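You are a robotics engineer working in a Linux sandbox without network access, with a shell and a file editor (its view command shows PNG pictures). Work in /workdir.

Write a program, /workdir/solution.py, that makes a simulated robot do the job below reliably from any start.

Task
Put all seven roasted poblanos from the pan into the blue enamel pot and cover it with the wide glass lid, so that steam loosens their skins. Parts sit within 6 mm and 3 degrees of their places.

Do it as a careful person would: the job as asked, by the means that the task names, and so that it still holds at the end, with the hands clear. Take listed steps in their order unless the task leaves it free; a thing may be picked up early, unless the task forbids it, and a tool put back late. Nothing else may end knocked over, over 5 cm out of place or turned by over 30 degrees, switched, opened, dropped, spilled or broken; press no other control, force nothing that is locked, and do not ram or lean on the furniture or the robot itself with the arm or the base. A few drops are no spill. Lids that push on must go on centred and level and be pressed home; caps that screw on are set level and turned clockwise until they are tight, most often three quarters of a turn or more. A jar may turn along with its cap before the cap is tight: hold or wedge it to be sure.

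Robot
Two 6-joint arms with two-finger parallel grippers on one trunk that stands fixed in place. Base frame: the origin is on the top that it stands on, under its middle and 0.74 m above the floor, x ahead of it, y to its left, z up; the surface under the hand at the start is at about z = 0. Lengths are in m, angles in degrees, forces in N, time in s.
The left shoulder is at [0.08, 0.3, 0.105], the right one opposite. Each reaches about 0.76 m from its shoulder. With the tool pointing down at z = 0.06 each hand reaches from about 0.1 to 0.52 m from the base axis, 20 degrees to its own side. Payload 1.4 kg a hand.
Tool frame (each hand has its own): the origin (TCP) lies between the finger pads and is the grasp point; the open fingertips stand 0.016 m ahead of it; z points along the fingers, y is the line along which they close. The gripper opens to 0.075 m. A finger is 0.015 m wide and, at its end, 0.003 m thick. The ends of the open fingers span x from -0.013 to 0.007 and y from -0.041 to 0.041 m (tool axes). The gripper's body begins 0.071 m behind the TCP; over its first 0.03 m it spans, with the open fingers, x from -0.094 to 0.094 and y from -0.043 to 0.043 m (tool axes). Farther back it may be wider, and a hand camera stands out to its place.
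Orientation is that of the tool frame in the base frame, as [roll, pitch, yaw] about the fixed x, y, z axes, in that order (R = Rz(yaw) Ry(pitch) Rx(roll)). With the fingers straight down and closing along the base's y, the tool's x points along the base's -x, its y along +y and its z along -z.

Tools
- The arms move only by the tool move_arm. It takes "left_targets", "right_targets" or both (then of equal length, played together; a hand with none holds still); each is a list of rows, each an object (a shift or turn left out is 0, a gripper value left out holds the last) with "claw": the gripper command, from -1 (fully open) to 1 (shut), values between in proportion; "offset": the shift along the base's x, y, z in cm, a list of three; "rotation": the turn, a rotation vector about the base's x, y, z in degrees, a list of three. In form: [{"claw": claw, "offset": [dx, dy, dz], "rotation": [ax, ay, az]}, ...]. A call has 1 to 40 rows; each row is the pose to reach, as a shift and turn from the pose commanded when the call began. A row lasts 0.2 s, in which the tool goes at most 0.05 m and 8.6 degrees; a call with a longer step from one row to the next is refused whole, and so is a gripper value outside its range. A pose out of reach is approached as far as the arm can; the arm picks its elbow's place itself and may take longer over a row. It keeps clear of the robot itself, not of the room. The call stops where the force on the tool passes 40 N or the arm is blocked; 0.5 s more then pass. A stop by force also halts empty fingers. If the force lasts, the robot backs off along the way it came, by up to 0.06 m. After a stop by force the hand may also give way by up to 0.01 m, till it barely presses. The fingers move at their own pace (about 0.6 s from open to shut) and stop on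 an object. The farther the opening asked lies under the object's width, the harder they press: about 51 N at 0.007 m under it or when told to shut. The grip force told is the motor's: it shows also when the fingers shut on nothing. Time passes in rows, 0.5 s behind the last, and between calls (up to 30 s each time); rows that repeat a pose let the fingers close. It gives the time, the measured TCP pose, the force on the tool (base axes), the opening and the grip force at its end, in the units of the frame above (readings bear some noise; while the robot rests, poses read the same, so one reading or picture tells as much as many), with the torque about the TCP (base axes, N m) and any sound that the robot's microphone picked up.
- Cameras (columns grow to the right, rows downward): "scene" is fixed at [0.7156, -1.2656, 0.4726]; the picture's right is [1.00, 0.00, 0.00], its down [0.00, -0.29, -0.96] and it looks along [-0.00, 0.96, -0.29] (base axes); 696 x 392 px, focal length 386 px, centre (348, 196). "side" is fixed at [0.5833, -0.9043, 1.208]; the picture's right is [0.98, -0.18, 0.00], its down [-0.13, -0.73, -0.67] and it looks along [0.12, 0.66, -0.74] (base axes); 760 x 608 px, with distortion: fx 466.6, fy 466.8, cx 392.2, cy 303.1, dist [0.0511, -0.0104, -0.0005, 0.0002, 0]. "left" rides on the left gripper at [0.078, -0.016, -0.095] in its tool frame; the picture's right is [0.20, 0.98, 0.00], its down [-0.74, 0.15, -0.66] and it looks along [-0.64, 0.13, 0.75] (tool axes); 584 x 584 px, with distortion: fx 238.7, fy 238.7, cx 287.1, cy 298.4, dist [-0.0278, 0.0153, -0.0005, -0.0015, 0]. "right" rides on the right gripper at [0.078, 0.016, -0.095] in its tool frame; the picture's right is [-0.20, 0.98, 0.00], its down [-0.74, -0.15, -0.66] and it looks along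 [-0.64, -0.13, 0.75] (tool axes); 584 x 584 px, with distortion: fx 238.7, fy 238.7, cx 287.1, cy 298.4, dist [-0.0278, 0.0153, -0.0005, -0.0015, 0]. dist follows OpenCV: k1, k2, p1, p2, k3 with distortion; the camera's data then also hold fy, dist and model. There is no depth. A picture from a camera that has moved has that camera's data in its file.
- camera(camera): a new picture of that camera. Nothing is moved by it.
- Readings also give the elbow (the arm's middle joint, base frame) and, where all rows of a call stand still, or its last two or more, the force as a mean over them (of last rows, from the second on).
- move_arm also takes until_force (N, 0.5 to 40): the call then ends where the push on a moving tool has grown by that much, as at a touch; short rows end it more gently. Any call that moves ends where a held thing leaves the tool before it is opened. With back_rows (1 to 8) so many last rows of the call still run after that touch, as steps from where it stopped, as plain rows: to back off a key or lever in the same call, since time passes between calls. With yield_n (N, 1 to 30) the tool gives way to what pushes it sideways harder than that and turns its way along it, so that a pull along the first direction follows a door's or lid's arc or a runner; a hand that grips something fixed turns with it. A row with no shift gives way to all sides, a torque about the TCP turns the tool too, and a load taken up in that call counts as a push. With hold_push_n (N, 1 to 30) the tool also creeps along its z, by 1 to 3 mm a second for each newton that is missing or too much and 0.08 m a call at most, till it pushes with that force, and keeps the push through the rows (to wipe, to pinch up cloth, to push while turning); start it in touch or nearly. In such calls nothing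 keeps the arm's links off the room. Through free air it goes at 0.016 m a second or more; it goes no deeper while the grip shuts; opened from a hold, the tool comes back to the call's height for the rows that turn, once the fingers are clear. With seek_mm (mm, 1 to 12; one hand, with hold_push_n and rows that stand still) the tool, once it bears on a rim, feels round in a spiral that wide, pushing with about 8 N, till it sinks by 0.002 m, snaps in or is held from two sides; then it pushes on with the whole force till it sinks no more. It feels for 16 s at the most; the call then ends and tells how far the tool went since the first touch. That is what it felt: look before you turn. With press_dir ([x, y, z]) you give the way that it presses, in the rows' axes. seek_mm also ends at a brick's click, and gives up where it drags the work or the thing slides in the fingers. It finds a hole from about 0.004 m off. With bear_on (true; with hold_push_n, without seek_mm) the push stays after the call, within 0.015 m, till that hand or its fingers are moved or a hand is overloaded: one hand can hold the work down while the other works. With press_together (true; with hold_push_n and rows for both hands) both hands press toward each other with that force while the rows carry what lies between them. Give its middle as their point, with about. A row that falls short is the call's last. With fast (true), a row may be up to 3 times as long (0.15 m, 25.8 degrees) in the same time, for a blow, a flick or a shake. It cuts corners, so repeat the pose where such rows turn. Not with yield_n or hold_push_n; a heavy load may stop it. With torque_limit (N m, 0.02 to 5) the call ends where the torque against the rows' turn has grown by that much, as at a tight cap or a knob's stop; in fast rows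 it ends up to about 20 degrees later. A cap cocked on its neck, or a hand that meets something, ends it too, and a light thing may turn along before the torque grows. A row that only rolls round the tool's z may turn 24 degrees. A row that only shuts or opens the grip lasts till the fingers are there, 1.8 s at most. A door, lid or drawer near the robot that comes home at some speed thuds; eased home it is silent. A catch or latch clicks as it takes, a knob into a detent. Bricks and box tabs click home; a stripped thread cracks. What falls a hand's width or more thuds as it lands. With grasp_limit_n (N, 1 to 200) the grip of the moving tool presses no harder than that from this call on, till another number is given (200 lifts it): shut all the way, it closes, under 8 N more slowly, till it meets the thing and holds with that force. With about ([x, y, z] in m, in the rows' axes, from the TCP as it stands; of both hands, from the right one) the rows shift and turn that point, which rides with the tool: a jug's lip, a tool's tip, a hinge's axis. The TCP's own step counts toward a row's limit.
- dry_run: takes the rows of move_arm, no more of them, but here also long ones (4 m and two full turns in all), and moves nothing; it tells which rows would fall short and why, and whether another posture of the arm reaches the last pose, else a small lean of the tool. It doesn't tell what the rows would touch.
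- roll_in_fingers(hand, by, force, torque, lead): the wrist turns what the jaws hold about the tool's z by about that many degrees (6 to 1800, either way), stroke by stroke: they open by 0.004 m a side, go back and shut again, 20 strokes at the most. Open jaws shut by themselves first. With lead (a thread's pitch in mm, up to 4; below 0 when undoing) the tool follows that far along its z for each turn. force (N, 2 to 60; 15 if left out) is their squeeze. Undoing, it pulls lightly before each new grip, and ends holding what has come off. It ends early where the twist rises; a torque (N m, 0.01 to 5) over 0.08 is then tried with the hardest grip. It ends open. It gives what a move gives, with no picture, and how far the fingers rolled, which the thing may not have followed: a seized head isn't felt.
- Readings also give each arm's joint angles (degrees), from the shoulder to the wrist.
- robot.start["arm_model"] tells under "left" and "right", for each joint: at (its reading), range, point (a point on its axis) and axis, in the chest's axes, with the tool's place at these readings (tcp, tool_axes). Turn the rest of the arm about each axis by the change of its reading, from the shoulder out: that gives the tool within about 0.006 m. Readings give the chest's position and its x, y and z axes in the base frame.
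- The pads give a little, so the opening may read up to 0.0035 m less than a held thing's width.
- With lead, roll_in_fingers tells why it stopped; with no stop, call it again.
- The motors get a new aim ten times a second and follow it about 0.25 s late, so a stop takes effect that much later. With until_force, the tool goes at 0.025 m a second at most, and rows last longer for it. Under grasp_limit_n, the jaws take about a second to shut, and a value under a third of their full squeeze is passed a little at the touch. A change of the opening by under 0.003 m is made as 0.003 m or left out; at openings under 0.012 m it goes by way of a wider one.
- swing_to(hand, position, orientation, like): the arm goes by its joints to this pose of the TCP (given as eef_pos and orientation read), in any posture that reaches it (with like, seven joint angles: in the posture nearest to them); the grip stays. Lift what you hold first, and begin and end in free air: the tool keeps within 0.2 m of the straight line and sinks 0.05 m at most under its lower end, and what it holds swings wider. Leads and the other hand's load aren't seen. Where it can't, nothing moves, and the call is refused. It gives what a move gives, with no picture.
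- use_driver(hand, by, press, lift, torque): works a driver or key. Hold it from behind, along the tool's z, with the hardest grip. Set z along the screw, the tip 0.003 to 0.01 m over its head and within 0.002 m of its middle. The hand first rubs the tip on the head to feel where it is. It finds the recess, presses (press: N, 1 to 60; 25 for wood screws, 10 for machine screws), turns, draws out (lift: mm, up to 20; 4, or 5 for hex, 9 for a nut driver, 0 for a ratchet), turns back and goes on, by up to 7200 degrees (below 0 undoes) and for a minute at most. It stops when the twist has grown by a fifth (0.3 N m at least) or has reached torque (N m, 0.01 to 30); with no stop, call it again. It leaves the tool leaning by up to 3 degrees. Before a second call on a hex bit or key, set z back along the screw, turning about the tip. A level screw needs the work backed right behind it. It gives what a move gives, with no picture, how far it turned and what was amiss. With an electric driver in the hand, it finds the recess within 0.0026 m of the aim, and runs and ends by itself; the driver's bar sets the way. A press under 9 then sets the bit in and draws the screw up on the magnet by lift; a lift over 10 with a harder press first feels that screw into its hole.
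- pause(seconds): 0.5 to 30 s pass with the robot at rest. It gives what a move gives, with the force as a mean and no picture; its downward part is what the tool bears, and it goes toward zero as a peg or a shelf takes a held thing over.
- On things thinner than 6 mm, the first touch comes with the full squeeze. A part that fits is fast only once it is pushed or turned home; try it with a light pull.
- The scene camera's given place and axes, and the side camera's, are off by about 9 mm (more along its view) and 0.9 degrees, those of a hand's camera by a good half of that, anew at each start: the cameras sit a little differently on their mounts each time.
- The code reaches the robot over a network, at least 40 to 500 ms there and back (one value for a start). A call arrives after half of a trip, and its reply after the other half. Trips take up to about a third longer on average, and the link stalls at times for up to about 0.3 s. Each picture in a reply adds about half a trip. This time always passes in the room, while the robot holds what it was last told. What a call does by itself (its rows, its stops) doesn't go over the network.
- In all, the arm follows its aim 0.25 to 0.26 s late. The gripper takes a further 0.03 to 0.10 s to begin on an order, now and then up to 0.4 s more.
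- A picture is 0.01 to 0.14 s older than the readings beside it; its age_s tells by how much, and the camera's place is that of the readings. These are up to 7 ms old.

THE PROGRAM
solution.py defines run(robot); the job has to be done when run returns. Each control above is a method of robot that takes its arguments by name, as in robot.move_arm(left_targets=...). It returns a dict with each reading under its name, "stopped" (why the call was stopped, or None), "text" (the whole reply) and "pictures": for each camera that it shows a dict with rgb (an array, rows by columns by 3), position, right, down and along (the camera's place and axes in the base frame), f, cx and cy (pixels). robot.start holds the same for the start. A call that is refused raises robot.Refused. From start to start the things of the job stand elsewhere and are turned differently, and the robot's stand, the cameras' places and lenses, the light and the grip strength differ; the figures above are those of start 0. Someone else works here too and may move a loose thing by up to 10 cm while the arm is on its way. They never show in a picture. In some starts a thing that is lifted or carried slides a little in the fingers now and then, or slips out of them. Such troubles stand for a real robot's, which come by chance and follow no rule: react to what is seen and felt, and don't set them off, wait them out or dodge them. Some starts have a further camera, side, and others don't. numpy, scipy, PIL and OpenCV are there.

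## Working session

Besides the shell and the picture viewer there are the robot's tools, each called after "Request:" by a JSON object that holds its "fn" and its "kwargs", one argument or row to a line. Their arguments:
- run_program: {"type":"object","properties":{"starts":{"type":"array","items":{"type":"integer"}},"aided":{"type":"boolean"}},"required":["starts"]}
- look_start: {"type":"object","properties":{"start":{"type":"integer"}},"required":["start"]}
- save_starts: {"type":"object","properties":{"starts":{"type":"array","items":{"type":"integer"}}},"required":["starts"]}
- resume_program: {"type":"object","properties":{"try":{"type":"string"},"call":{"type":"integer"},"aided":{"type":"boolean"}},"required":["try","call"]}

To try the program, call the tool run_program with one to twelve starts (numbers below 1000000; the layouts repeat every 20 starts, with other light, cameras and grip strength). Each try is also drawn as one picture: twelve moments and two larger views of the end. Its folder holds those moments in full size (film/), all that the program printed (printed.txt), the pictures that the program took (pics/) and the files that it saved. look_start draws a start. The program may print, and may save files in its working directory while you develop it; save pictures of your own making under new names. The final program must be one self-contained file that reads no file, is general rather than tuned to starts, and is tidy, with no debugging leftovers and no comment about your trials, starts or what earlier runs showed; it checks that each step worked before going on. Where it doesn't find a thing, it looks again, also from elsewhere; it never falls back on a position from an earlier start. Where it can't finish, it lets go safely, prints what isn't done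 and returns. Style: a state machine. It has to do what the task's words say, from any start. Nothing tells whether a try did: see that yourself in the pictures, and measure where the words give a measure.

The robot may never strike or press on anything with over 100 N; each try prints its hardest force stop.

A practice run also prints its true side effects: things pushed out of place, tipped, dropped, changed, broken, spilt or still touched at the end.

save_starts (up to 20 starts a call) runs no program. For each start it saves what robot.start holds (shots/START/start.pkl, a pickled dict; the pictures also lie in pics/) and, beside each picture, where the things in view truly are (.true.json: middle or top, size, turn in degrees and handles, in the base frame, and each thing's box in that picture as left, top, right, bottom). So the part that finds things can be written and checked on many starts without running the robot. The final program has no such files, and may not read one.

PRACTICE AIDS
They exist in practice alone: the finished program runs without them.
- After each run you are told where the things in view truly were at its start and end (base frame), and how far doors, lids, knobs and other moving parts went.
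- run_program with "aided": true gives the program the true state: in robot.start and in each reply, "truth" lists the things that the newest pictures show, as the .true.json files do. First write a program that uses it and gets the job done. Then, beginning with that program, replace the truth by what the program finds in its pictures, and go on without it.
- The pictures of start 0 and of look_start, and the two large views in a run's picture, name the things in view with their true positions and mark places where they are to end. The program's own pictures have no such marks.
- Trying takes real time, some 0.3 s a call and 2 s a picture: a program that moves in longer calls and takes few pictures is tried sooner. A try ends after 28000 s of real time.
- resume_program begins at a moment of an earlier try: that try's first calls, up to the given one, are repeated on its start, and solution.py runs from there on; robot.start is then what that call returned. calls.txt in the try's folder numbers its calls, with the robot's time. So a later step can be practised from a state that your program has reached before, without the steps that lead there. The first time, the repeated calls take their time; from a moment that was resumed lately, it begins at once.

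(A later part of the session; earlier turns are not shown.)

```bash
cd /workdir/dev && cat p3_shapes.py p4_find.py
```

```text
# ---------------------------------------------------------------- outlines of fingers, pot and lid

FULL_CIRCLE = np.linspace(0, 2 * np.pi, 72, endpoint=False)
FINGER_EDGES = [
    ((-0.0080, 0.0373, 0.011), (-0.0499, 0.0398, -0.035), (0, -1, 0), 16),
    ((0.0066, 0.0407, 0.012), (0.0066, 0.0446, -0.010), (0, 1, 0), 8),
    ((0.0066, 0.0465, -0.016), (0.0066, 0.0589, -0.046), (0, 1, 0), 12),
    ((0.0056, 0.0390, 0.016), (0.0056, 0.0402, 0.016), (0, 0, 1), 3),
]


def joined(parts):
    return tuple(np.concatenate(column) for column in zip(*parts))


def line_edge(view, start, end, outward, count, rater):
    points = np.linspace(start, end, count)
    return (*projected(view, points, unit(np.subtract(end, start)), np.asarray(outward)), np.full(count, rater))


def ring_edge(view, centre, tilt, ring, side, rater, angles=FULL_CIRCLE):
    """The outer (side 1) or inner (side -1) contour of a ring given as radius, height and bead radius."""
    radius, height, bead = ring
    radial = np.c_[np.cos(angles), np.sin(angles), 0 * angles] @ tilt.T
    tangents = np.cross(tilt[:, 2], radial)
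    core = centre + radius * radial + height * tilt[:, 2]
    outward = side * unit(np.cross(core - view.eye, tangents))
    return (*projected(view, core + bead * outward, tangents, outward), np.full(len(angles), rater))


def facing_arc(view, centre, tilt, radius):
    """Direction and half the angle of the side of a cylinder that faces the camera."""
    x, y, _ = (view.eye - centre) @ tilt
    return np.arctan2(y, x), np.arccos(min(radius / np.hypot(x, y), 0.999))


def finger_outline(view):
    mirrors = (np.array([1, 1, 1]), np.array([1, -1, 1]))
    return joined(line_edge(view, start * mirror, end * mirror, outward * mirror, count, dark_inside)
                  for mirror in mirrors for start, end, outward, count in FINGER_EDGES)


class Round:
    """The place of a round thing: the middle of its foot and its tilt about x and y."""

    def __init__(self, values, support=0.0):
        self.values, self.support = np.array(values, float), support
        self.centre = self.values[:3]
        self.tilt = turn([self.values[3], self.values[4], 0.0])
        self.slant = np.hypot(*self.values[3:])

    def at(self, height):
        return self.centre + height * self.tilt[:, 2]


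def pot_outline(view, pot, wall=True, rim=True):
    centre, tilt = pot.centre, pot.tilt
    middle, half = facing_arc(view, centre, tilt, POT_RADIUS)
    parts = []
    if rim:
        parts.append(ring_edge(view, centre, tilt, (POT_RADIUS - 0.0006, POT_HEIGHT, 0), 1, blue_inside))
    if rim and wall:
        parts.append(ring_edge(view, centre, tilt, (POT_RADIUS + 0.002, POT_HEIGHT - 0.002, 0), 1, blue_outside,
                               middle + half * np.linspace(-0.9, 0.9, 24)))
    if wall:
        parts.append(ring_edge(view, centre, tilt, (POT_RADIUS - 0.018, 0.018, 0.018), 1, blue_inside,
                               middle + half * np.linspace(-0.9, 0.9, 40)))
        for outward in (tilt @ heading(middle - half), tilt @ heading(middle + half)):
            parts.append(line_edge(view, pot.at(0.02) + POT_RADIUS * outward, pot.at(0.08) + POT_RADIUS * outward,
                                   outward, 8, blue_inside))
    return joined(parts)


def lid_outline(view, lid, knob=True):
    centre, tilt = lid.centre, lid.tilt
    middle, half = facing_arc(view, centre, tilt, KNOB_RADIUS)
    parts = [ring_edge(view, centre, tilt, (LID_RADIUS, BAND_HEIGHT, 0), 1, steel_inside, middle + FULL_CIRCLE[9:-8]),
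             ring_edge(view, centre, tilt, (0.1303, BAND_HEIGHT, 0), 1, steel_outside, middle + FULL_CIRCLE)]
    if knob:
        parts.append(ring_edge(view, centre, tilt, (KNOB_RADIUS - 0.003, 0.057, 0.003), 1, dark_inside,
                               middle + np.pi + (np.pi - half) * np.linspace(-1, 1, 20)))
        parts.append(ring_edge(view, centre, tilt, (KNOB_RADIUS - 0.0015, 0.047, 0.0015), 1, dark_inside,
                               middle + half * np.array([-1, -0.85, -0.7, -0.55, 0.55, 0.7, 0.85, 1])))
    return joined(parts)


# ---------------------------------------------------------------- finding things in a picture

CELL = 0.002


def disc(diameter):
    size = 2 * int(diameter / CELL / 2) + 1
    return cv2.getStructuringElement(cv2.MORPH_ELLIPSE, (size, size))


def square_grid(centre, reach, height, cell=CELL):
    steps = np.arange(-reach, reach + cell / 2, cell)
    x, y = np.meshgrid(centre[0] + steps, centre[1] + steps, indexing="ij")
    return np.dstack([x, y, np.full_like(x, height)])


def cover(mask, pixels, margin):
    """Marks the convex hull of some pixels in a mask."""
    hull = cv2.convexHull(np.clip(pixels, -3000, 3000).astype(np.int32))
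    cv2.fillConvexPoly(mask, hull, 1)
    cv2.polylines(mask, [hull], True, 1, 2 * margin)


def hand_mask(view, width, laden):
    """What the gripper, and a poblano if it is `laden`, hide from its own camera (given in tool axes)."""
    mask = np.zeros(view.rgb.shape[:2], np.uint8)
    finger = np.array([[-0.006, 0, 0.017], [0.007, 0, 0.017], [0.007, 0.004, 0.017], [0.007, 0.008, -0.012],
                       [0.007, 0.024, -0.05], [-0.052, 0, -0.036], [-0.07, 0, -0.06], [-0.07, 0.024, -0.06]])
    for side in (1, -1):
        cover(mask, view.project((finger + [0, width / 2, 0]) * [1, side, 1]), 3)
    if laden:
        cover(mask, view.project(np.r_[circle([0, 0], 1, 0) * [0.062, 0.03, 0], circle([0, 0], 1, 0.018) * [0.05, 0.02, 1]]), 6)
    mask[400:] = 1
    return mask


def pot_mask(view, pot):
    mask = np.zeros(view.rgb.shape[:2], np.uint8)
    rim = (POT_RADIUS + 0.004) * np.c_[np.cos(FULL_CIRCLE), np.sin(FULL_CIRCLE), 0 * FULL_CIRCLE] @ pot.tilt.T
    pixels = view.project(np.r_[pot.at(0.01) + rim, pot.at(POT_HEIGHT) + rim])
    pixels = pixels[pixels[:, 0] > -4000]
    if len(pixels) > 2:
        cover(mask, pixels, 1)
    return mask


def locate_pot(view):
    """The place on the table where an upright pot would cover the blue of the picture best, or None."""
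    rows, cols = np.mgrid[3:400:7, 3:view.rgb.shape[1]:7].reshape(2, -1)
    rays = view.rays(np.c_[cols, rows])
    useful = (view.hidden[rows, cols] == 0) & (rays[:, 2] < -0.15)
    colour = cv2.blur(view.rgb, (5, 5))[rows, cols][useful].astype(np.float32)
    vote = ramp(blueness(colour), 0.15, 0.35) - 0.35
    slope = (rays[useful, :2] / -rays[useful, 2:]).astype(np.float32)
    top, span = view.eye[:2] + slope * (view.eye[2] - POT_HEIGHT), slope * POT_HEIGHT
    best = np.array([0.35, 0.0])
    for reach, cell in ((0.48, 0.04), (0.04, 0.008)):
        places = square_grid(best, reach, 0, cell)[..., :2].reshape(-1, 2)
        offset = (places[:, None] - top).astype(np.float32)
        share = np.clip((offset * span).sum(2) / ((span ** 2).sum(1) + 1e-9), 0, 1)
        score = (((offset - share[..., None] * span) ** 2).sum(2) < POT_RADIUS ** 2) @ vote
        best = places[np.argmax(score)]
    return np.r_[best, 0.0] if score.max() > 25 else None


def fit_pot(view, guess):
    wall = apart(view.eye, guess) > POT_RADIUS + 0.025
    values, support, seen = fit_outline([view], lambda values: pot_outline(view, Round(values), wall),
                                        [*guess, 0, 0], [0.02, 0.02, 0.015, 0.05, 0.05], 35)
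    pot = Round(values, support)
    return pot if support > 0.6 and seen > 0.4 and pot.slant < 0.17 and abs(values[2]) < 0.045 else None


def find_pot(view, guess=None):
    pot = None if guess is None else fit_pot(view, guess)
    if pot is None:
        guess = locate_pot(view)
        pot = None if guess is None else fit_pot(view, guess)
    return pot


def refit_pot_wall(view, pot):
    """The pot again, by its foot and wall alone, where the lid hides its rim."""
    def moved(shift):
        return Round(np.r_[pot.centre + pot.tilt[:, :2] @ shift, pot.values[3:]])

    shift, support, seen = fit_outline([view], lambda shift: pot_outline(view, moved(shift), rim=False),
                                       [0, 0], [0.015, 0.015], 25)
    return moved(shift) if support > 0.65 and seen > 0.4 else None


def handle_direction(view, pot):
    """The direction of the pot's handles, or None if neither shows."""
    bars = np.array([[pot.at(0.095) + pot.tilt @ (0.172 * heading(angle) + along * heading(angle + np.pi / 2))
                      for along in np.linspace(-0.025, 0.025, 9)] for angle in FULL_CIRCLE])
    pixels = view.project(bars)
    blue = cv2.dilate((blueness(view.rgb.astype(np.float32)) > 0.3).astype(np.float32), np.ones((5, 5)))
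    votes = (sample(blue, pixels, 0) * (sample(cv2.dilate(pot_mask(view, pot), np.ones((7, 7))), pixels, 1) == 0))
    total = votes.sum(1) @ np.exp(2j * FULL_CIRCLE)
    return np.angle(total) / 2 if abs(total) > 8 else None


def fit_lid(view, guess, knob=True):
    values, support, seen = fit_outline([view], lambda values: lid_outline(view, Round(values), knob),
                                        guess, [0.02, 0.02, 0.02, 0.06, 0.06], 35)
    lid = Round(values, support)
    return lid if support > 0.55 and seen > 0.4 and np.linalg.norm(lid.centre - view.eye) < 0.62 else None


def lid_guesses(view, pixel, pot_centre):
    """How a lid whose knob shows at this pixel may lie: on the table, on the pot or leaning on it."""
    ray = view.rays(pixel)[0]
    for height, slant, nearest, farthest in ((0.0, 0.0, 0.25, 1.0), (POT_HEIGHT, 0.0, 0.0, 0.16),
                                             (0.055, 0.42, 0.15, 0.32), (0.08, 0.62, 0.13, 0.28)):
        knob = view.eye + ray * (height + KNOB_HEIGHT * np.cos(slant) - view.eye[2]) / ray[2]
        outward = unit(at_height(knob - pot_centre, 0))
        tilt = slant * np.cross(UP, outward)
        if nearest <= apart(knob, pot_centre) <= farthest:
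            yield [*(knob - KNOB_HEIGHT * turn(tilt)[:, 2]), *tilt[:2]]


def find_lid(view, centre, pot_centre):
    """The lid near a place: dark spots are tried as its knob."""
    grid = square_grid(centre, 0.3, 0.08, 2 * CELL)
    pixels = view.project(grid)
    light = np.log(brightness(sample(view.rgb, pixels).astype(np.float32)) + 8)
    spot = cv2.GaussianBlur(light, None, 8) - cv2.GaussianBlur(light, None, 3)
    spot[(sample(view.hidden, pixels, 1) > 0) | (np.linalg.norm(grid - view.eye, axis=2) > 0.6)] = 0
    peaks = np.argwhere((spot == ndimage.maximum_filter(spot, 9)) & (spot > 0.06))
    best = None
    for row, col in sorted(peaks, key=lambda peak: -spot[tuple(peak)])[:12]:
        for guess in lid_guesses(view, pixels[row, col], pot_centre):
            lid = fit_lid(view, guess)
            if lid and (best is None or lid.support > best.support):
                best = lid
        if best and best.support > 0.85:
            break
    return best


class Poblano:
    """Where a poblano lies, where its stem points and how well it matches."""

    OUTLINE = np.array([[-0.055, 0.004], [-0.04, 0.011], [-0.02, 0.018], [0.0, 0.0225],
                        [0.02, 0.0255], [0.032, 0.022], [0.038, 0.012]])

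    def __init__(self, centre, angle, match=0.0):
        self.centre, self.angle, self.match = np.array(centre, float), angle, match

    def distance(self, points):
        """How far points lie outside its body, seen from above."""
        offset = np.asarray(points)[..., :2] - self.centre[:2]
        along = offset @ heading(self.angle)[:2]
        across = np.abs(offset @ heading(self.angle + np.pi / 2)[:2])
        side = across - np.interp(along, *self.OUTLINE.T)
        end = np.maximum(self.OUTLINE[0, 0] - along, along - self.OUTLINE[-1, 0])
        return np.minimum(np.maximum(side, end), 0) + np.hypot(np.maximum(side, 0), np.maximum(end, 0))


def charred_map(view, grid, bluest):
    """From above: 1 where it is dark or wrinkled like charred skin, -1 where not, 0 where unknown."""
    shade = np.log(brightness(view.rgb.astype(np.float32)) + 10)
    wrinkles = ramp(cv2.blur(np.abs(ndimage.gaussian_laplace(shade, 1.2)), (5, 5)), 0.008, 0.03)
    wrinkles = cv2.erode(cv2.dilate(wrinkles, np.ones((3, 3))), cv2.getStructuringElement(cv2.MORPH_ELLIPSE, (11, 11)))
    layers = []
    for level in (-0.007, 0.007):
        pixels = view.project(grid + level * UP)
        unknown = sample(view.hidden, pixels, 1) > 0
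        colour = sample(cv2.blur(view.rgb, (3, 3)), pixels).astype(np.float32)
        light = colour.max(-1) + 4
        ground = cv2.medianBlur(light, 5)
        ground[unknown] = 0 if unknown.all() else 0.6 * np.median(light[~unknown])
        ground = cv2.morphologyEx(ground, cv2.MORPH_CLOSE, disc(0.09)) + 1
        charred = (ramp(light / ground, 0.65, 0.3)
                   + sample(wrinkles, pixels) * ramp(cv2.erode(light, disc(0.009)) / ground, 0.9, 0.6))
        charred = np.minimum(charred, 1) * ramp(blueness(colour), bluest + 0.15, bluest)
        layers.append(np.where(unknown, 0, 2 * charred - 1).astype(np.float32))
    return np.minimum(*layers)


def template(distance, open_ground=1.0):
    """Weights for a charred body with bare ground round it."""
    body = ramp(distance, 0.001, -0.003)
    halo = ramp(distance, 0.001, 0.004) * (distance < 0.011) * open_ground
    return 0.65 * body / body.sum() - 0.35 * halo / max(halo.sum(), 1.0)


def match_poblanos(charred, grid):
    """The best matches of a poblano's shape in the map, none overlapping another."""
    patch = square_grid([0, 0], 0.068, 0)
    best, best_angle = np.full(charred.shape, -1.0), np.zeros(charred.shape)
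    for angle in np.radians(np.arange(0, 360, 5)):
        score = cv2.filter2D(charred, -1, template(Poblano([0, 0, 0], angle).distance(patch)),
                             borderType=cv2.BORDER_CONSTANT)
        best_angle[score > best] = angle
        best = np.maximum(best, score)
    found, taken, neighbours = [], np.zeros(charred.shape, bool), np.zeros(charred.shape, bool)
    while best.max() > 0.4:
        at = np.unravel_index(np.argmax(best), best.shape)
        poblano = Poblano(grid[at], best_angle[at], best[at])
        distance = poblano.distance(grid)
        best[distance < 0.016] = -1
        if taken[distance < 0].mean() < 0.15:
            taken |= distance < 0
            neighbours |= (distance < 0.002) & (poblano.match > 0.55)
            found.append(poblano)
    for poblano in found:
        if poblano.match > 0.55:
            poblano.match = max(poblano.match, (template(poblano.distance(grid), ~neighbours) * charred).sum())
    return found


def find_poblanos(view, centre, reach, pot_centre):
    """The poblanos near a place, outside the pot."""
    grid = square_grid(centre, reach, POBLANO_MIDDLE)
    charred = charred_map(view.without(pot_mask(view, Round([*pot_centre, 0, 0]))), grid, 0.45)
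    charred[apart(grid, pot_centre) < POT_RADIUS] = -1
    charred = cv2.morphologyEx(charred, cv2.MORPH_CLOSE, disc(0.005))
    return match_poblanos(cv2.morphologyEx(charred, cv2.MORPH_OPEN, disc(0.009)), grid)


def pot_contents(view, pot):
    """A map of the pot's floor about its middle: 1 where something lies, -1 where it is bare, 0 where unseen."""
    grid = square_grid([0, 0], POT_RADIUS, POBLANO_MIDDLE)
    charred = charred_map(view, pot.centre + grid @ pot.tilt.T, 0.25)
    eye = (view.eye - pot.centre) @ pot.tilt
    through_mouth = grid + (eye - grid) * (POT_HEIGHT - POBLANO_MIDDLE) / (eye[2] - POBLANO_MIDDLE)
    charred[apart(through_mouth, [0, 0]) > POT_RADIUS - 0.01] = 0
    charred[apart(grid, [0, 0]) > POT_RADIUS - 0.004] = -1
    return cv2.morphologyEx(charred, cv2.MORPH_OPEN, disc(0.011))


def area_gained(before, after):
    """By how much the covered part of the pot's floor has grown, where both maps show it."""
    return ((after > 0) & (before < 0)).sum() * CELL ** 2 - ((after < 0) & (before > 0)).sum() * CELL ** 2
```

```bash
cd /workdir/dev && cat p5_arm.py
```

```text
# ---------------------------------------------------------------- one arm

class Trouble(Exception):
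    """A move was stopped or cannot be made."""


def gripper_hull(width):
    """Points on the outside of the gripper and its camera, in tool axes."""
    half = width / 2
    edges = [((0.007, half + 0.004, FINGERTIP), (0.007, half + 0.008, -0.012)),
             ((0.007, half + 0.008, -0.012), (0.007, half + 0.026, -0.06)),
             ((-0.008, half + 0.004, FINGERTIP), (-0.075, half + 0.022, -0.06)),
             ((-0.094, 0.045, -0.071), (0.094, 0.045, -0.071)),
             ((-0.094, 0.045, -0.071), (-0.094, 0.045, -0.16)),
             ((0.094, 0.045, -0.071), (0.11, 0.045, -0.12)),
             ((-0.094, 0.0, -0.071), (0.094, 0.0, -0.071))]
    side = np.concatenate([np.linspace(start, end, 7) for start, end in edges])
    return np.r_[side, side * [1, -1, 1]]


class Arm:
    """Moves by joint angles, allows for the joints' friction and sag, and looks through its camera."""

    def __init__(self, robot, side, travel_height):
        self.robot, self.side, self.travel_height = robot, side, travel_height
        self.told, self.chain = Chain(robot.start, side), Chain(robot.start, side)
        self.doubt = np.eye(3) * 0.05 ** 2
        self.friction = np.radians([0.3, 0.8, 0.75, 0.7, 1.0, 0.85])
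        self.sag, self.way, self.rises = np.zeros(6), np.zeros(6), [0.0]
        self.read(robot.start)
        self.aim = self.joints
        self.shut, self.taken_at, self.empty_sag = False, None, self.sag
        self.first_view = View.of(robot.start["pictures"][side])
        tcp, axes = self.told.pose(self.joints)
        self.told_mount = self.mount = axes.T @ (self.first_view.eye - tcp), axes.T @ self.first_view.axes

    @property
    def tcp(self):
        return self.chain.pose(self.joints)[0]

    @property
    def axes(self):
        return self.chain.pose(self.joints)[1]

    def read(self, reply):
        axes = Rotation.from_euler("xyz", reply[self.side + "_orientation"], degrees=True).as_matrix()
        angles = np.radians(reply[self.side + "_joint angles"])[self.told.used]
        self.joints = self.told.solve(np.array(reply[self.side + "_eef_pos"]), axes, angles, free=True)
        self.width = reply[self.side + "_gripper_width"]

    def reach(self, position, axes):
        joints = self.chain.leaning(position, axes)
        if joints is None:
            raise Trouble(f"the {self.side} hand cannot reach {np.round(position, 2)}")
        return joints

    def lean_needed(self, position):
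        """How far the fingers must lean outward to get to a position; a right angle if they cannot."""
        joints = self.chain.leaning(position, fingers_down(self.chain.bearing(position)))
        return np.pi / 2 if joints is None else np.arccos(min(-self.chain.pose(joints)[1][2, 2], 1.0))

    def play(self, aims, claw=None, **options):
        """One row for each set of joint angles."""
        start, start_axes = self.told.pose(self.aim)
        rows = [{"offset": (100 * (position - start)).tolist(),
                 "rotation": np.degrees(turn_between(start_axes, axes)).tolist()}
                for position, axes in map(self.told.pose, aims)]
        if claw is not None:
            rows[0]["claw"] = float(claw)
        reply = self.robot.move_arm(**{self.side + "_targets": rows}, **options)
        self.read(reply)
        self.aim = self.joints
        if reply["stopped"]:
            raise Trouble(reply["stopped"])
        if "out of reach" in reply["text"] or np.abs(self.joints - aims[-1]).max() > 0.2:
            self.robot.swing_to(hand=self.side, position=reply[self.side + "_eef_pos"],
                                orientation=reply[self.side + "_orientation"], like=reply[self.side + "_joint angles"])
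            raise Trouble(f"the {self.side} hand fell short")
        self.aim = aims[-1]

    def eased(self, aims, pace):
        """Rows along a path of joint angles that speed up, go `pace` metres a row and slow down."""
        path = np.concatenate([np.linspace(start, end, 12) for start, end in zip(aims, aims[1:])])
        poses = [self.told.pose(joints) for joints in path]
        length = np.cumsum([0] + [max(np.linalg.norm(b[0] - a[0]), 0.32 * np.linalg.norm(turn_between(a[1], b[1])), 1e-9)
                                  for a, b in zip(poses, poses[1:])])
        rows = np.arange(1, int(np.ceil(length[-1] / pace)) + 3)
        progress = np.cumsum(np.minimum(np.minimum(rows, rows[::-1]), 3))
        return np.array([np.interp(length[-1] * progress / progress[-1], length, joint) for joint in path.T]).T

    def move(self, *goals, pace=0.04, touching=False, **options):
        """Goes through the given joint angles and, in free air, learns from how far it fell short."""
        if not goals:
            return
        aims = [self.aim]
        for start, goal in zip((self.joints, *goals), goals):
            moving = np.abs(goal - start) > 0.002
            self.way = np.where(moving, np.sign(goal - start), self.way)
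            aims.append(goal + self.sag + self.friction * self.way)
        rows = self.eased(aims, pace)
        for first in range(0, len(rows), 39):
            part = rows[first:first + 39]
            self.play([*part, part[-1]], **options)
        if not touching:
            missing = np.clip(goals[-1] - self.joints, -0.04, 0.04) * moving
            self.sag = np.clip(self.sag + 0.5 * missing, -0.035, 0.035)
            self.friction = np.clip(self.friction + 0.2 * missing * self.way, 0.002, 0.025)

    def settle(self, goal, within, **options):
        """Goes to the joint angles and corrects until the TCP is this near."""
        for _ in range(4):
            self.move(goal, **options)
            if np.linalg.norm(self.chain.pose(goal)[0] - self.tcp) < within:
                break

    def touch_down(self, place, axes):
        """Lowers the TCP in small steps, from 3 cm over a place, until the tool rests on something."""
        self.settle(self.reach(place + 0.03 * UP, axes), 0.004, pace=0.012)
        for height in place[2] + np.arange(0.024, -0.025, -0.005):
            before = self.tcp[2]
            self.move(self.reach(at_height(place, height), axes), pace=0.008, touching=True)
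            if self.tcp[2] > max(before - 0.002, height + 0.004):
                break
        self.relax()

    def rests_at(self, height):
        """Corrects the arm's model by the known height at which the TCP rests."""
        self.rises.append(self.chain.rise + height - self.tcp[2])
        self.chain.rise = np.median(self.rises)

    def relax(self):
        """Takes the push off whatever the tool touches."""
        self.way = np.zeros(6)
        self.play(self.eased([self.aim, self.joints + self.sag], 0.01))

    def set_fingers(self, width, force=FIRM_GRIP):
        self.shut = width == 0
        self.play([self.aim] * 4, 1 - 2 * min(width, OPEN_WIDTH) / OPEN_WIDTH, grasp_limit_n=force)

    def grip(self, force):
        """Shuts the fingers and waits until they have come to rest."""
        if not self.shut:
            self.taken_at, self.empty_sag = self.joints, self.sag
        for _ in range(6):
            before = self.width
            self.set_fingers(0.0, force)
            if abs(self.width - before) < 0.0008 and self.width < OPEN_WIDTH - 0.003:
                break

    def holds(self):
        return self.shut and 0.015 < self.width < 0.066

    def let_go(self):
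        """Opens without a jolt and draws the fingers back."""
        self.sag = self.empty_sag
        self.relax()
        self.set_fingers(OPEN_WIDTH)
        self.move(self.reach(self.tcp - 0.06 * self.axes[:, 2], self.axes), pace=0.02)

    def put_back(self):
        """Sets what the fingers hold down where it was taken from."""
        place, axes = self.chain.pose(self.taken_at)
        self.travel(self.reach(at_height(place, self.travel_height), axes), pace=0.02)
        self.touch_down(place, axes)
        self.let_go()

    def look(self):
        view = View.of(self.robot.camera(camera=self.side)["pictures"][self.side])
        axes = view.axes @ self.told_mount[1].T
        self.joints = self.told.solve(view.eye - axes @ self.told_mount[0], axes, self.joints, free=True)
        view = view.without(hand_mask(view.placed(*self.mount), self.width, self.holds()))
        return view.placed(self.tcp + self.axes @ self.mount[0], self.axes @ self.mount[1])

    def calibrate(self):
        """Finds where the camera truly sits from the outline of the open fingers."""
        def mount(values):
            return self.told_mount[0] + values[:3], turn(values[3:]) @ self.told_mount[1]

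        views = [self.first_view, self.look()]
        values, support, _ = fit_outline(views, lambda values: finger_outline(views[0].placed(*mount(values))),
                                         np.zeros(6), [0.006] * 3 + [0.008] * 3, 30)
        if support > 0.5:
            self.mount = mount(values)

    def level_by(self, thing):
        """Corrects the arm's model by a thing that stands level on the table. Gives its corrected place."""
        tcp, _, _, axes = self.chain.links(self.joints)
        effect = np.c_[np.cross(axes[3:], thing.centre - tcp), axes[3:, :2]].T
        tilting = effect[3:]
        gain = self.doubt @ tilting.T @ np.linalg.inv(tilting @ self.doubt @ tilting.T + np.eye(2) * 0.014 ** 2)
        change = -gain @ thing.values[3:]
        self.doubt += np.eye(3) * 0.003 ** 2 - gain @ tilting @ self.doubt
        self.chain.skew = self.chain.skew + change
        return Round(thing.values + effect @ change, thing.support)

    def viewpoint(self, points, eye, floor):
        """Joints that show the points clear of the fingers, from near `eye`, with the hand above `floor`."""
        hull = gripper_hull(OPEN_WIDTH)

        def misfit(joints):
            tcp, axes = self.chain.pose(joints)
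            camera = tcp + axes @ self.mount[0]
            x, y, z = ((points - camera) @ axes @ self.mount[1]).T
            across, up = np.arctan2(x, z), np.arctan2(-y, z)
            beyond = np.r_[np.abs(across) - np.radians(46), up - np.radians(48), np.radians(10) - up]
            return np.r_[np.maximum(beyond, 0) / 0.03, (camera - eye) / 0.04,
                         max(0, floor - tcp[2] - (hull @ axes[2]).min()) / 0.003, max(0, TRUNK_REACH - tcp[0]) / 0.01,
                         0.5 * (joints[5] - self.joints[5])]

        low, high = self.chain.low, self.chain.high
        swing = self.chain.seed(points.mean(0), np.eye(3))[0]
        fits = [least_squares(misfit, np.clip([swing, -0.1, 1.3, 1.4, np.pi / 2, roll], low + 0.01, high - 0.01),
                              bounds=(low, high), max_nfev=40, ftol=1e-4) for roll in (-1.5, 0, 1.5)]
        return min(fits, key=lambda fit: fit.cost).x

    def ascent(self, height):
        """Joint angles on the way straight up to a height."""
        tcp, axes = self.chain.pose(self.joints)
        steps = int(np.ceil((height - tcp[2] - 0.015) / 0.045))
        way = [self.chain.leaning(at_height(tcp, z), axes) for z in np.linspace(tcp[2], height, max(steps, 0) + 1)[1:]]
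        return [joints for joints in way if joints is not None]

    def travel(self, *goals, **options):
        """Goes to the goals, rising first if the hand is low."""
        self.move(*self.ascent(self.travel_height), *goals, **options)
```

```bash
cd /workdir/dev && cat p6_job.py
```

```text
# ---------------------------------------------------------------- planning round the pot

class Pot:
    """What is known of the pot: its place, its handles' direction and what lies in it."""

    def __init__(self, centre):
        self.centre, self.handles, self.contents = centre, None, None

    def clearance(self, points):
        """The least distance of points from the pot and its handles."""
        offset = points - self.centre
        at_handle = True if self.handles is None else np.abs(offset @ heading(self.handles + np.pi / 2)) < 0.06
        beside = apart(offset, [0, 0]) - np.where(at_handle, HANDLE_REACH, POT_RADIUS)
        above = offset[..., 2] - POT_HEIGHT
        return np.where(above > 0, np.hypot(np.maximum(beside, 0), above), beside).min(-1)

    @staticmethod
    def lowest(place, hull):
        """How low a body may go into the pot at a place (from its middle) and keep off its wall and floor."""
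        over_wall = apart(place + hull, [0, 0]) > POT_RADIUS - 0.019
        return (np.where(over_wall, POT_HEIGHT + 0.01, 0.01) - hull[:, 2]).max()


def plan_grasp(arm, poblano, others, pot):
    """Place and tool axes for taking a poblano across its shoulder, clear of the pot and the others; or None."""
    hull = gripper_hull(OPEN_WIDTH)
    options = []
    for yaw, along, across in product((poblano.angle, poblano.angle + np.pi),
                                      np.radians([0, -12, 12, -24, 24, -34, 34]), np.radians([0, -10, 10])):
        axes = leant(leant(fingers_down(yaw), along, yaw), across, yaw + np.pi / 2)
        for aside in (0.0, -0.005, 0.005, -0.009, 0.009):
            place = poblano.centre + 0.003 * heading(poblano.angle) + aside * heading(yaw + np.pi / 2)
            points = place + hull @ axes.T
            room = pot.clearance(points)
            low = points[points[:, 2] < POBLANO_TOP + 0.005]
            crowding = sum(max(0, 0.004 - other.distance(low).min()) for other in others)
            if room > 0.006:
                cost = abs(along) + 3 * abs(across) + 30 * abs(aside) + 40 * max(0, 0.022 - room) + 80 * crowding
                options.append((cost, place, axes))
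    least, plan = np.inf, None
    for cost, place, axes in sorted(options, key=lambda option: option[0]):
        if cost >= least:
            break
        joints = arm.chain.solve(place, axes)
        if joints is not None:
            cost += 0.02 * abs(joints[5]) + 0.05 * abs(joints[5] - arm.joints[5]) + 2 * max(0, abs(joints[5]) - 1.85)
            if cost < least:
                least, plan = cost, (place, axes)
    return plan


def plan_release(arm, pot, held):
    """Joint angles down into the pot: to a free spot if there is one, near the wall, and as low as is safe."""
    every = np.s_[1::5, 1::5]
    places, patch = square_grid([0, 0], POT_RADIUS, 0)[every].reshape(-1, 3), square_grid([0, 0], 0.068, 0)
    hull = np.r_[gripper_hull(arm.width + 0.016), circle([0, 0], 1, 0) * [0.058, 0.026, 0]]
    bearing, outward = arm.chain.bearing(pot.centre), np.linspace(-0.1, 0.1, 9)
    leans = [arm.lean_needed(pot.centre + step * heading(bearing) + 0.06 * UP) for step in outward]
    leans = np.take(leans, np.searchsorted(outward, places @ heading(bearing)), mode="clip")
    spots = []
    for yaw in bearing + np.radians(np.arange(-100, 101, 20)):
        fingers = (np.abs(patch @ heading(yaw)) < 0.018) & (np.abs(patch @ heading(yaw + np.pi / 2)) < 0.04)
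        footprint = ((Poblano([0, 0, 0], yaw + held).distance(patch) < 0.004) | fingers).astype(np.float32)
        overlap = cv2.filter2D(np.maximum(pot.contents, 0), -1, footprint / footprint.sum(),
                               borderType=cv2.BORDER_CONSTANT)[every].ravel()
        costs = 20 * overlap - 22 * apart(places, [0, 0]) + 0.1 * abs(yaw - facing(arm.axes))
        for place, lean, cost, free in zip(places, leans, costs, overlap < 0.02):
            height = max(0.028 if free else 0.064, pot.lowest(place, hull @ leant(fingers_down(yaw), lean, bearing).T))
            if height < 0.09:
                spots.append((cost, height, place, yaw))
    least, way = np.inf, None
    for cost, height, place, yaw in sorted(spots, key=lambda spot: spot[0] + 50 * spot[1])[:40]:
        if cost + 50 * height >= least:
            break
        joints = []
        for z in (POBLANO_TRAVEL, 0.15, height + 0.03, height + 0.02, height + 0.01, height):
            step = arm.chain.leaning(pot.centre + at_height(place, z), fingers_down(yaw))
            if step is None or z < pot.lowest(place, hull @ arm.chain.pose(step)[1].T) - 0.002:
                break
            joints.append(step)
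            if cost + 50 * z < least:
                least, way = cost + 50 * z, list(joints)
    return way


def tilt_of(normal):
    axis = np.cross(UP, normal)
    return (unit(axis) * np.arctan2(np.linalg.norm(axis), normal[2]))[:2]


def is_seated(lid):
    return apart(lid.centre, [0, 0]) < 0.0052 and lid.centre[2] < SEAT_HEIGHT + 0.0035 and lid.slant < 0.026


# ---------------------------------------------------------------- the job

class Job:
    """A state machine: each state does one step, checks it and names the next state."""

    POBLANO_AREAS = [(0.39, -0.28), (0.42, -0.14), (0.26, -0.3), (0.36, -0.42), (0.22, -0.1), (0.5, -0.3)]
    POT_AREAS = [(0.33, 0.05), (0.33, -0.1), (0.3, 0.2), (0.45, 0.0), (0.22, 0.0)]
    LID_AREAS = [(0.4, 0.41), (0.35, 0.28), (0.3, 0.5), (0.45, 0.2), (0.3, 0.1)]
    WIDE, CLOSE = 0.14, 0.07
    MOST_VISITS = {"survey": 80, "approach": 60, "recover": 20, "watch_pot": 12, "find_lid": 12, "recover_lid": 8}

    def __init__(self, robot):
        self.robot = robot
        self.left, self.right = Arm(robot, "left", LID_TRAVEL), Arm(robot, "right", POBLANO_TRAVEL)
        self.visits = Counter()
        self.pot = self.pot_seen = None
        self.taken_from, self.areas, self.searches = [], [], 0
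        self.waiting, self.target, self.plan = [], None, None
        self.lid = self.lid_place = self.lid_in_hand = self.lid_seen = None
        self.delivered, self.lost_one, self.covering, self.covered = 0, False, False, False

    def run(self):
        state = "raise_hands"
        while state:
            self.visits[state] += 1
            if self.visits[state] > self.MOST_VISITS.get(state, 40):
                state = self.give_up(f"too many tries to {state.replace('_', ' ')}")
                break
            try:
                state = getattr(self, state)()
            except (Trouble, self.robot.Refused):
                state = "recover_lid" if self.covering else "recover"

    def give_up(self, reason):
        for arm in (self.right, self.left):
            for _ in range(3):
                try:
                    if arm.holds():
                        arm.put_back()
                    arm.travel()
                    break
                except (Trouble, self.robot.Refused):
                    continue
        print(f"Not done, because {reason}: {self.delivered} of {POBLANOS} poblanos are known to be in the pot, "
              f"and it is {'' if self.covered else 'not '}covered.")

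    # ------------------------------------------------------------ getting ready

    def raise_hands(self):
        for arm in (self.left, self.right):
            arm.move(*arm.ascent(0.23), pace=0.03, claw=-1)
        self.left.move(self.lid_viewpoint(self.LID_AREAS[0]))
        self.left.calibrate()
        self.right.move(self.pot_viewpoint(self.POT_AREAS[0]))
        self.right.calibrate()
        return "find_pot"

    def pot_viewpoint(self, place):
        eye = at_height(place, 0.34) - 0.16 * heading(self.right.chain.bearing(place))
        return self.right.viewpoint(circle(place, 0.18, POT_HEIGHT), eye, 0.18)

    def find_pot(self):
        for place in ([self.pot.centre] if self.pot else []) + self.POT_AREAS:
            self.right.travel(self.pot_viewpoint(place))
            if self.note_pot():
                return "watch_pot" if self.covering else "carry" if self.right.holds() else "approach"
        return self.give_up("the pot was not found")

    def note_pot(self):
        """Looks at the pot with the right camera. Tells whether it is there."""
        view = self.right.look()
        seen = find_pot(view, self.pot.centre if self.pot else None)
        if seen is None:
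            return False
        self.pot = self.pot or Pot(seen.centre)
        handles = handle_direction(view, seen)
        if handles is not None:
            self.pot.handles = handles
        if not self.right.holds():
            contents = pot_contents(view, seen)
            if self.lost_one and area_gained(self.pot.contents, contents) > 0.0018:
                self.delivered += 1
            self.pot.contents, self.lost_one = contents, False
        self.pot.centre = self.right.level_by(seen).centre
        return True

    # ------------------------------------------------------------ the poblanos

    def poblanos_near(self, place, reach):
        return [poblano for poblano in find_poblanos(self.right.look(), place, reach, self.pot.centre)
                if poblano.centre[0] > TRUNK_REACH and apart(poblano.centre, self.right.chain.points[0]) > 0.1]

    def least_match(self):
        """How well a poblano has to match; less when the search for a missing one is repeated."""
        return 0.7 - 0.05 * max(self.searches - 1, 0)

    def survey(self):
        """Looks for poblanos outside the pot: where they are likely, and everywhere while some are missing."""
        if not self.areas:
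            self.searches += 1
            if self.searches > (1 if self.delivered >= POBLANOS else 3):
                self.covering = True
                return "watch_pot"
            if self.taken_from:
                pan = np.mean(self.taken_from, axis=0)
                self.areas += [(pan, self.WIDE), (self.pot.centre + 0.2 * unit(pan - self.pot.centre), self.WIDE)]
            if self.delivered < POBLANOS:
                self.areas += [(place, self.WIDE) for place in self.POBLANO_AREAS]
        place, radius = self.areas.pop(0)
        eye = at_height(place, 0.26 + 0.6 * radius)
        self.right.travel(self.right.viewpoint(circle(place, radius, POBLANO_MIDDLE), eye, 0.21))
        found = self.poblanos_near(place, radius + 0.14)
        self.waiting = [poblano for poblano in found if poblano.match > self.least_match()]
        if not self.waiting and radius == self.WIDE:
            self.areas[:0] = [(poblano.centre, self.CLOSE) for poblano in found[:2] if poblano.match > 0.55]
        return "approach" if self.waiting else "survey"

    def approach(self):
        """Comes down over the next poblano in two stages, looking again at each."""
        arm = self.right
        if not self.waiting:
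            return "survey"
        target = max(self.waiting, key=lambda poblano: poblano.match)
        self.waiting.remove(target)
        plan, distance = plan_grasp(arm, target, self.waiting, self.pot), 0.085
        for _ in range(7):
            self.target = target
            if plan is None:
                at_pot = apart(target.centre, self.pot.centre) < POT_RADIUS + 0.1
                return "make_room" if at_pot and self.visits["make_room"] < 2 else "approach"
            place, axes = plan
            above = place - distance * axes[:, 2]
            hover = arm.reach(above, axes)
            if apart(above, arm.tcp) > 0.09 or abs(hover[5] - arm.joints[5]) > 0.6:
                arm.travel(arm.reach(at_height(above, POBLANO_TRAVEL - 0.015), axes), hover)
            else:
                arm.move(hover, pace=0.02)
            others = self.poblanos_near(target.centre, 0.16)
            clear = [poblano for poblano in others if poblano.match > self.least_match() - 0.06]
            if not clear:
                return "survey"
            target = min(clear, key=lambda poblano: apart(poblano.centre, target.centre))
            others.remove(target)
            self.waiting = [poblano for poblano in self.waiting if apart(poblano.centre, target.centre) > 0.035]
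            plan = plan_grasp(arm, target, others, self.pot)
            if plan is not None:
                shift, twist = apart(plan[0], place), np.linalg.norm(turn_between(axes, plan[1]))
                if distance < 0.05 and shift < 0.012 and twist < 0.3:
                    self.target, self.plan = target, plan
                    return "grasp"
                distance = 0.047 if shift < 0.03 and twist < 0.5 else 0.085
        return "approach"

    def make_room(self):
        """Pushes the pot a little, with shut fingers, away from a poblano that lies against it."""
        arm, away = self.right, unit(at_height(self.pot.centre - self.target.centre, 0))
        axes = fingers_down(np.arctan2(away[1], away[0]))
        start = self.pot.centre - (HANDLE_REACH + 0.025) * away + 0.1 * UP
        touch = start + (self.pot.clearance(start[None]) - 0.007) * away
        arm.travel(arm.reach(at_height(start, POBLANO_TRAVEL), axes), claw=1, grasp_limit_n=GENTLE_GRIP)
        arm.move(arm.reach(start, axes), pace=0.02)
        arm.move(arm.reach(touch + 0.045 * away, axes), pace=0.008, touching=True)
        self.pot.centre = self.pot.centre + ((arm.tcp - touch) @ away) * away
        arm.move(arm.reach(touch, axes), pace=0.02)
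        self.areas.insert(0, (self.target.centre, self.CLOSE))
        return "inspect_pot"

    def grasp(self):
        """Puts the fingertips lightly down on both sides of the poblano and shuts them gently on its widest part."""
        arm, (place, axes) = self.right, self.plan
        place = at_height(place, PAN_FLOOR - (gripper_hull(OPEN_WIDTH) @ axes[2]).min())
        arm.touch_down(place, axes)
        if arm.tcp[2] > place[2] + 0.015:
            return "recover"
        arm.rests_at(place[2])
        arm.grip(GENTLE_GRIP)
        on_taper, with_pan_rim = 0.037 < arm.width < 0.046, arm.width > 0.0502
        if on_taper or with_pan_rim:
            shift = 0.008 * heading(self.target.angle) + 0.003 * UP if on_taper else 0.013 * UP
            arm.set_fingers(OPEN_WIDTH)
            arm.settle(arm.reach(place + shift, axes), 0.002, pace=0.008)
            arm.grip(GENTLE_GRIP)
        self.taken_from.append(place)
        return "carry" if arm.holds() else "recover"

    def over_pot(self):
        arm = self.right
        bearing = arm.chain.bearing(self.pot.centre)
        roll = np.clip(wrapped(facing(arm.axes) - bearing), -1.6, 1.6)
        return arm.reach(self.pot.centre - 0.045 * heading(bearing) + POBLANO_TRAVEL * UP, fingers_down(bearing + roll))

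    def carry(self):
        expected = self.pot.centre
        self.right.travel(self.over_pot(), pace=0.028)
        if not self.right.holds():
            return "recover"
        if not self.note_pot():
            return "find_pot"
        return "release" if apart(expected, self.pot.centre) < 0.04 else "carry"

    def release(self):
        arm = self.right
        way = plan_release(arm, self.pot, wrapped(self.target.angle - facing(self.plan[1])))
        if way is None:
            return self.give_up("no place in the pot is within reach")
        arm.move(*way, pace=0.025)
        if not arm.holds():
            return "recover"
        arm.set_fingers(arm.width + 0.016, GENTLE_GRIP)
        self.delivered += 1
        self.areas, self.searches = [], 0
        arm.move(*way[-2::-1], pace=0.03)
        return "inspect_pot"

    def inspect_pot(self):
        self.right.travel(self.over_pot(), claw=-1, grasp_limit_n=FIRM_GRIP)
        return "approach" if self.note_pot() else "find_pot"

    def recover(self):
        """After a stop, a missed grip or a slip: carries on if the poblano is still held, else looks for it."""
        arm = self.right
        if arm.shut:
            arm.grip(GENTLE_GRIP)
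            if arm.holds():
                return "carry"
            self.lost_one = True
            arm.set_fingers(0.05)
        self.waiting, self.areas, self.searches = [], [(arm.tcp, self.WIDE)], 0
        arm.travel()
        return "inspect_pot" if self.pot else "find_pot"

    # ------------------------------------------------------------ the lid

    def watch_pot(self):
        """Brings the right camera to where it sees the pot's foot, its rim and the space above."""
        centre = self.pot.centre
        points = np.r_[circle(centre, LID_RADIUS, 0.15), circle(centre, POT_RADIUS, 0)]
        self.right.travel(self.right.viewpoint(points, at_height(centre, 0.33) - 0.32 * heading(1.4), 0.22))
        self.pot_seen = find_pot(self.right.look(), centre)
        if self.pot_seen is None:
            return "find_pot"
        self.pot.centre = self.pot_seen.centre
        if apart(centre, self.pot.centre) > 0.04:
            return "watch_pot"
        return "seat_lid" if self.left.holds() else "find_lid"

    def lid_viewpoint(self, place):
        eye = at_height(place, 0.33) - 0.22 * heading(self.left.chain.bearing(place))
        return self.left.viewpoint(circle(place, 0.2, 0.04), eye, 0.19)

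    def find_lid(self):
        for place in ([self.lid.centre] if self.lid else []) + self.LID_AREAS + [self.pot.centre]:
            self.left.travel(self.lid_viewpoint(place))
            lid = find_lid(self.left.look(), place, self.pot.centre)
            if lid:
                on_table = lid.slant < 0.14 and lid.centre[2] < 0.03
                self.lid = self.left.level_by(lid) if on_table else lid
                if on_table or self.lid_place is None:
                    self.lid_place = self.lid.centre
                return "take_lid"
        return self.give_up("the lid was not found")

    def lid_grip_axes(self):
        """Tool axes, for a level lid, with just the lean that lets the hand lift it and carry it over the pot."""
        places = [at_height(place, LID_TRAVEL) for place in (self.lid.centre, self.lid_place, self.pot.centre)]
        lean = max(self.left.lean_needed(place) for place in places)
        bearing = self.left.chain.bearing(self.lid.centre)
        return leant(fingers_down(bearing), max(lean + 0.06, 0.3), bearing)

    def take_lid(self):
        """Brings the fingers round the knob in three stages, looking again at each, and shuts them."""
        arm, upright, distance = self.left, self.lid_grip_axes(), 0.1
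        for _ in range(9):
            axes, knob = self.lid.tilt @ upright, self.lid.at(KNOB_HEIGHT + 0.002)
            arm.move(arm.reach(knob - distance * axes[:, 2], axes), pace=0.04 if distance > 0.05 else 0.012)
            lid = fit_lid(arm.look(), self.lid.values)
            if lid is None:
                return "find_lid"
            self.lid, seen = lid, lid.at(KNOB_HEIGHT + 0.002)
            if distance == 0 and np.linalg.norm(seen - arm.tcp) < 0.004:
                arm.grip(FIRM_GRIP)
                self.lid_in_hand = arm.axes.T @ (lid.at(KNOB_HEIGHT) - arm.tcp), arm.axes.T @ lid.tilt
                return "lift_lid" if arm.holds() else "recover_lid"
            if np.linalg.norm(seen - knob) < 0.015:
                distance = 0.04 if distance > 0.05 else 0
            else:
                distance = 0.1
        return "find_lid"

    def held_lid(self):
        """Where the lid should be by the left arm's readings."""
        normal = self.left.axes @ self.lid_in_hand[1][:, 2]
        return Round([*(self.left.tcp + self.left.axes @ self.lid_in_hand[0] - KNOB_HEIGHT * normal),
                      *tilt_of(normal)])

    def lid_over(self, place):
        """Joints that hold the lid level over a place, higher than the pot."""
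        arm = self.left
        axes = self.held_lid().tilt.T @ arm.axes
        axes = turn((arm.chain.bearing(place) - facing(axes)) * UP) @ axes
        return arm.reach(at_height(place, LID_TRAVEL) - axes @ self.lid_in_hand[0], axes)

    def lift_lid(self):
        """Lifts the lid and holds it beside the pot."""
        arm = self.left
        arm.move(*arm.ascent(min(arm.tcp[2] + 0.04, LID_TRAVEL)), pace=0.012)
        arm.settle(self.lid_over(self.held_lid().centre), 0.008, pace=0.02)
        if apart(self.held_lid().centre, self.lid_place) > 0.03:
            arm.move(self.lid_over(self.lid_place), pace=0.02)
        return "watch_pot" if arm.holds() else "recover_lid"

    def lid_on_pot(self, guess, knob=False):
        """The lid as the right camera sees it, relative to the pot; or None."""
        view = self.right.look()
        pot, lid = refit_pot_wall(view, self.pot_seen), fit_lid(view, guess, knob)
        if pot is None or lid is None:
            return None
        self.pot_seen, self.lid_seen = pot, lid
        return Round([*((lid.centre - pot.centre) @ pot.tilt), *tilt_of(lid.tilt[:, 2] @ pot.tilt)])

    def seat_lid(self):
        """Carries the lid over the pot, centres and levels it by sight and lowers it until it is home."""
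        arm, views_apart = self.left, np.zeros(5)
        arm.move(self.lid_over(self.pot.centre), pace=0.02)
        for _ in range(14):
            held = self.held_lid()
            lid = self.lid_on_pot(held.values + views_apart)
            if lid is None or not arm.holds():
                break
            if is_seated(lid):
                return "let_go_of_lid"
            views_apart = self.lid_seen.values - held.values
            off, edge = apart(lid.centre, [0, 0]), lid.centre[2] - LID_RADIUS * lid.slant
            if off < 0.002 and lid.slant < 0.03 or edge < POT_HEIGHT + 0.001 and off < 0.007:
                height = SEAT_HEIGHT - 0.01
            else:
                height = POT_HEIGHT + (0.012 if off < 0.03 and lid.slant < 0.1 else 0.03)
            goal = held.centre + lid.tilt.T @ (arm.tcp - held.centre) + height * UP - lid.centre
            arm.move(arm.reach(goal, lid.tilt.T @ arm.axes), pace=0.008, touching=height < POT_HEIGHT)
        return "recover_lid"

    def let_go_of_lid(self):
        self.lid = self.held_lid()
        self.left.let_go()
        self.left.travel(self.lid_viewpoint(self.LID_AREAS[0]))
        return "check_cover"

    def check_cover(self):
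        lid = self.lid_on_pot(self.lid_seen.values, knob=True)
        if lid is None or not is_seated(lid):
            return "find_lid"
        self.covered = True
        return None if self.delivered >= POBLANOS else self.give_up("no further poblano was found")

    def recover_lid(self):
        """After a stop or a slip: carries on while the lid is held, takes it anew if that did not help."""
        arm = self.left
        if arm.shut:
            arm.grip(FIRM_GRIP)
            if arm.holds() and self.visits["recover_lid"] % 2:
                return "lift_lid"
            if arm.holds():
                arm.put_back()
            else:
                self.lid = self.held_lid()
                arm.let_go()
        return "find_lid" if self.pot_seen else "watch_pot"


def run(robot):
    Job(robot).run()
```

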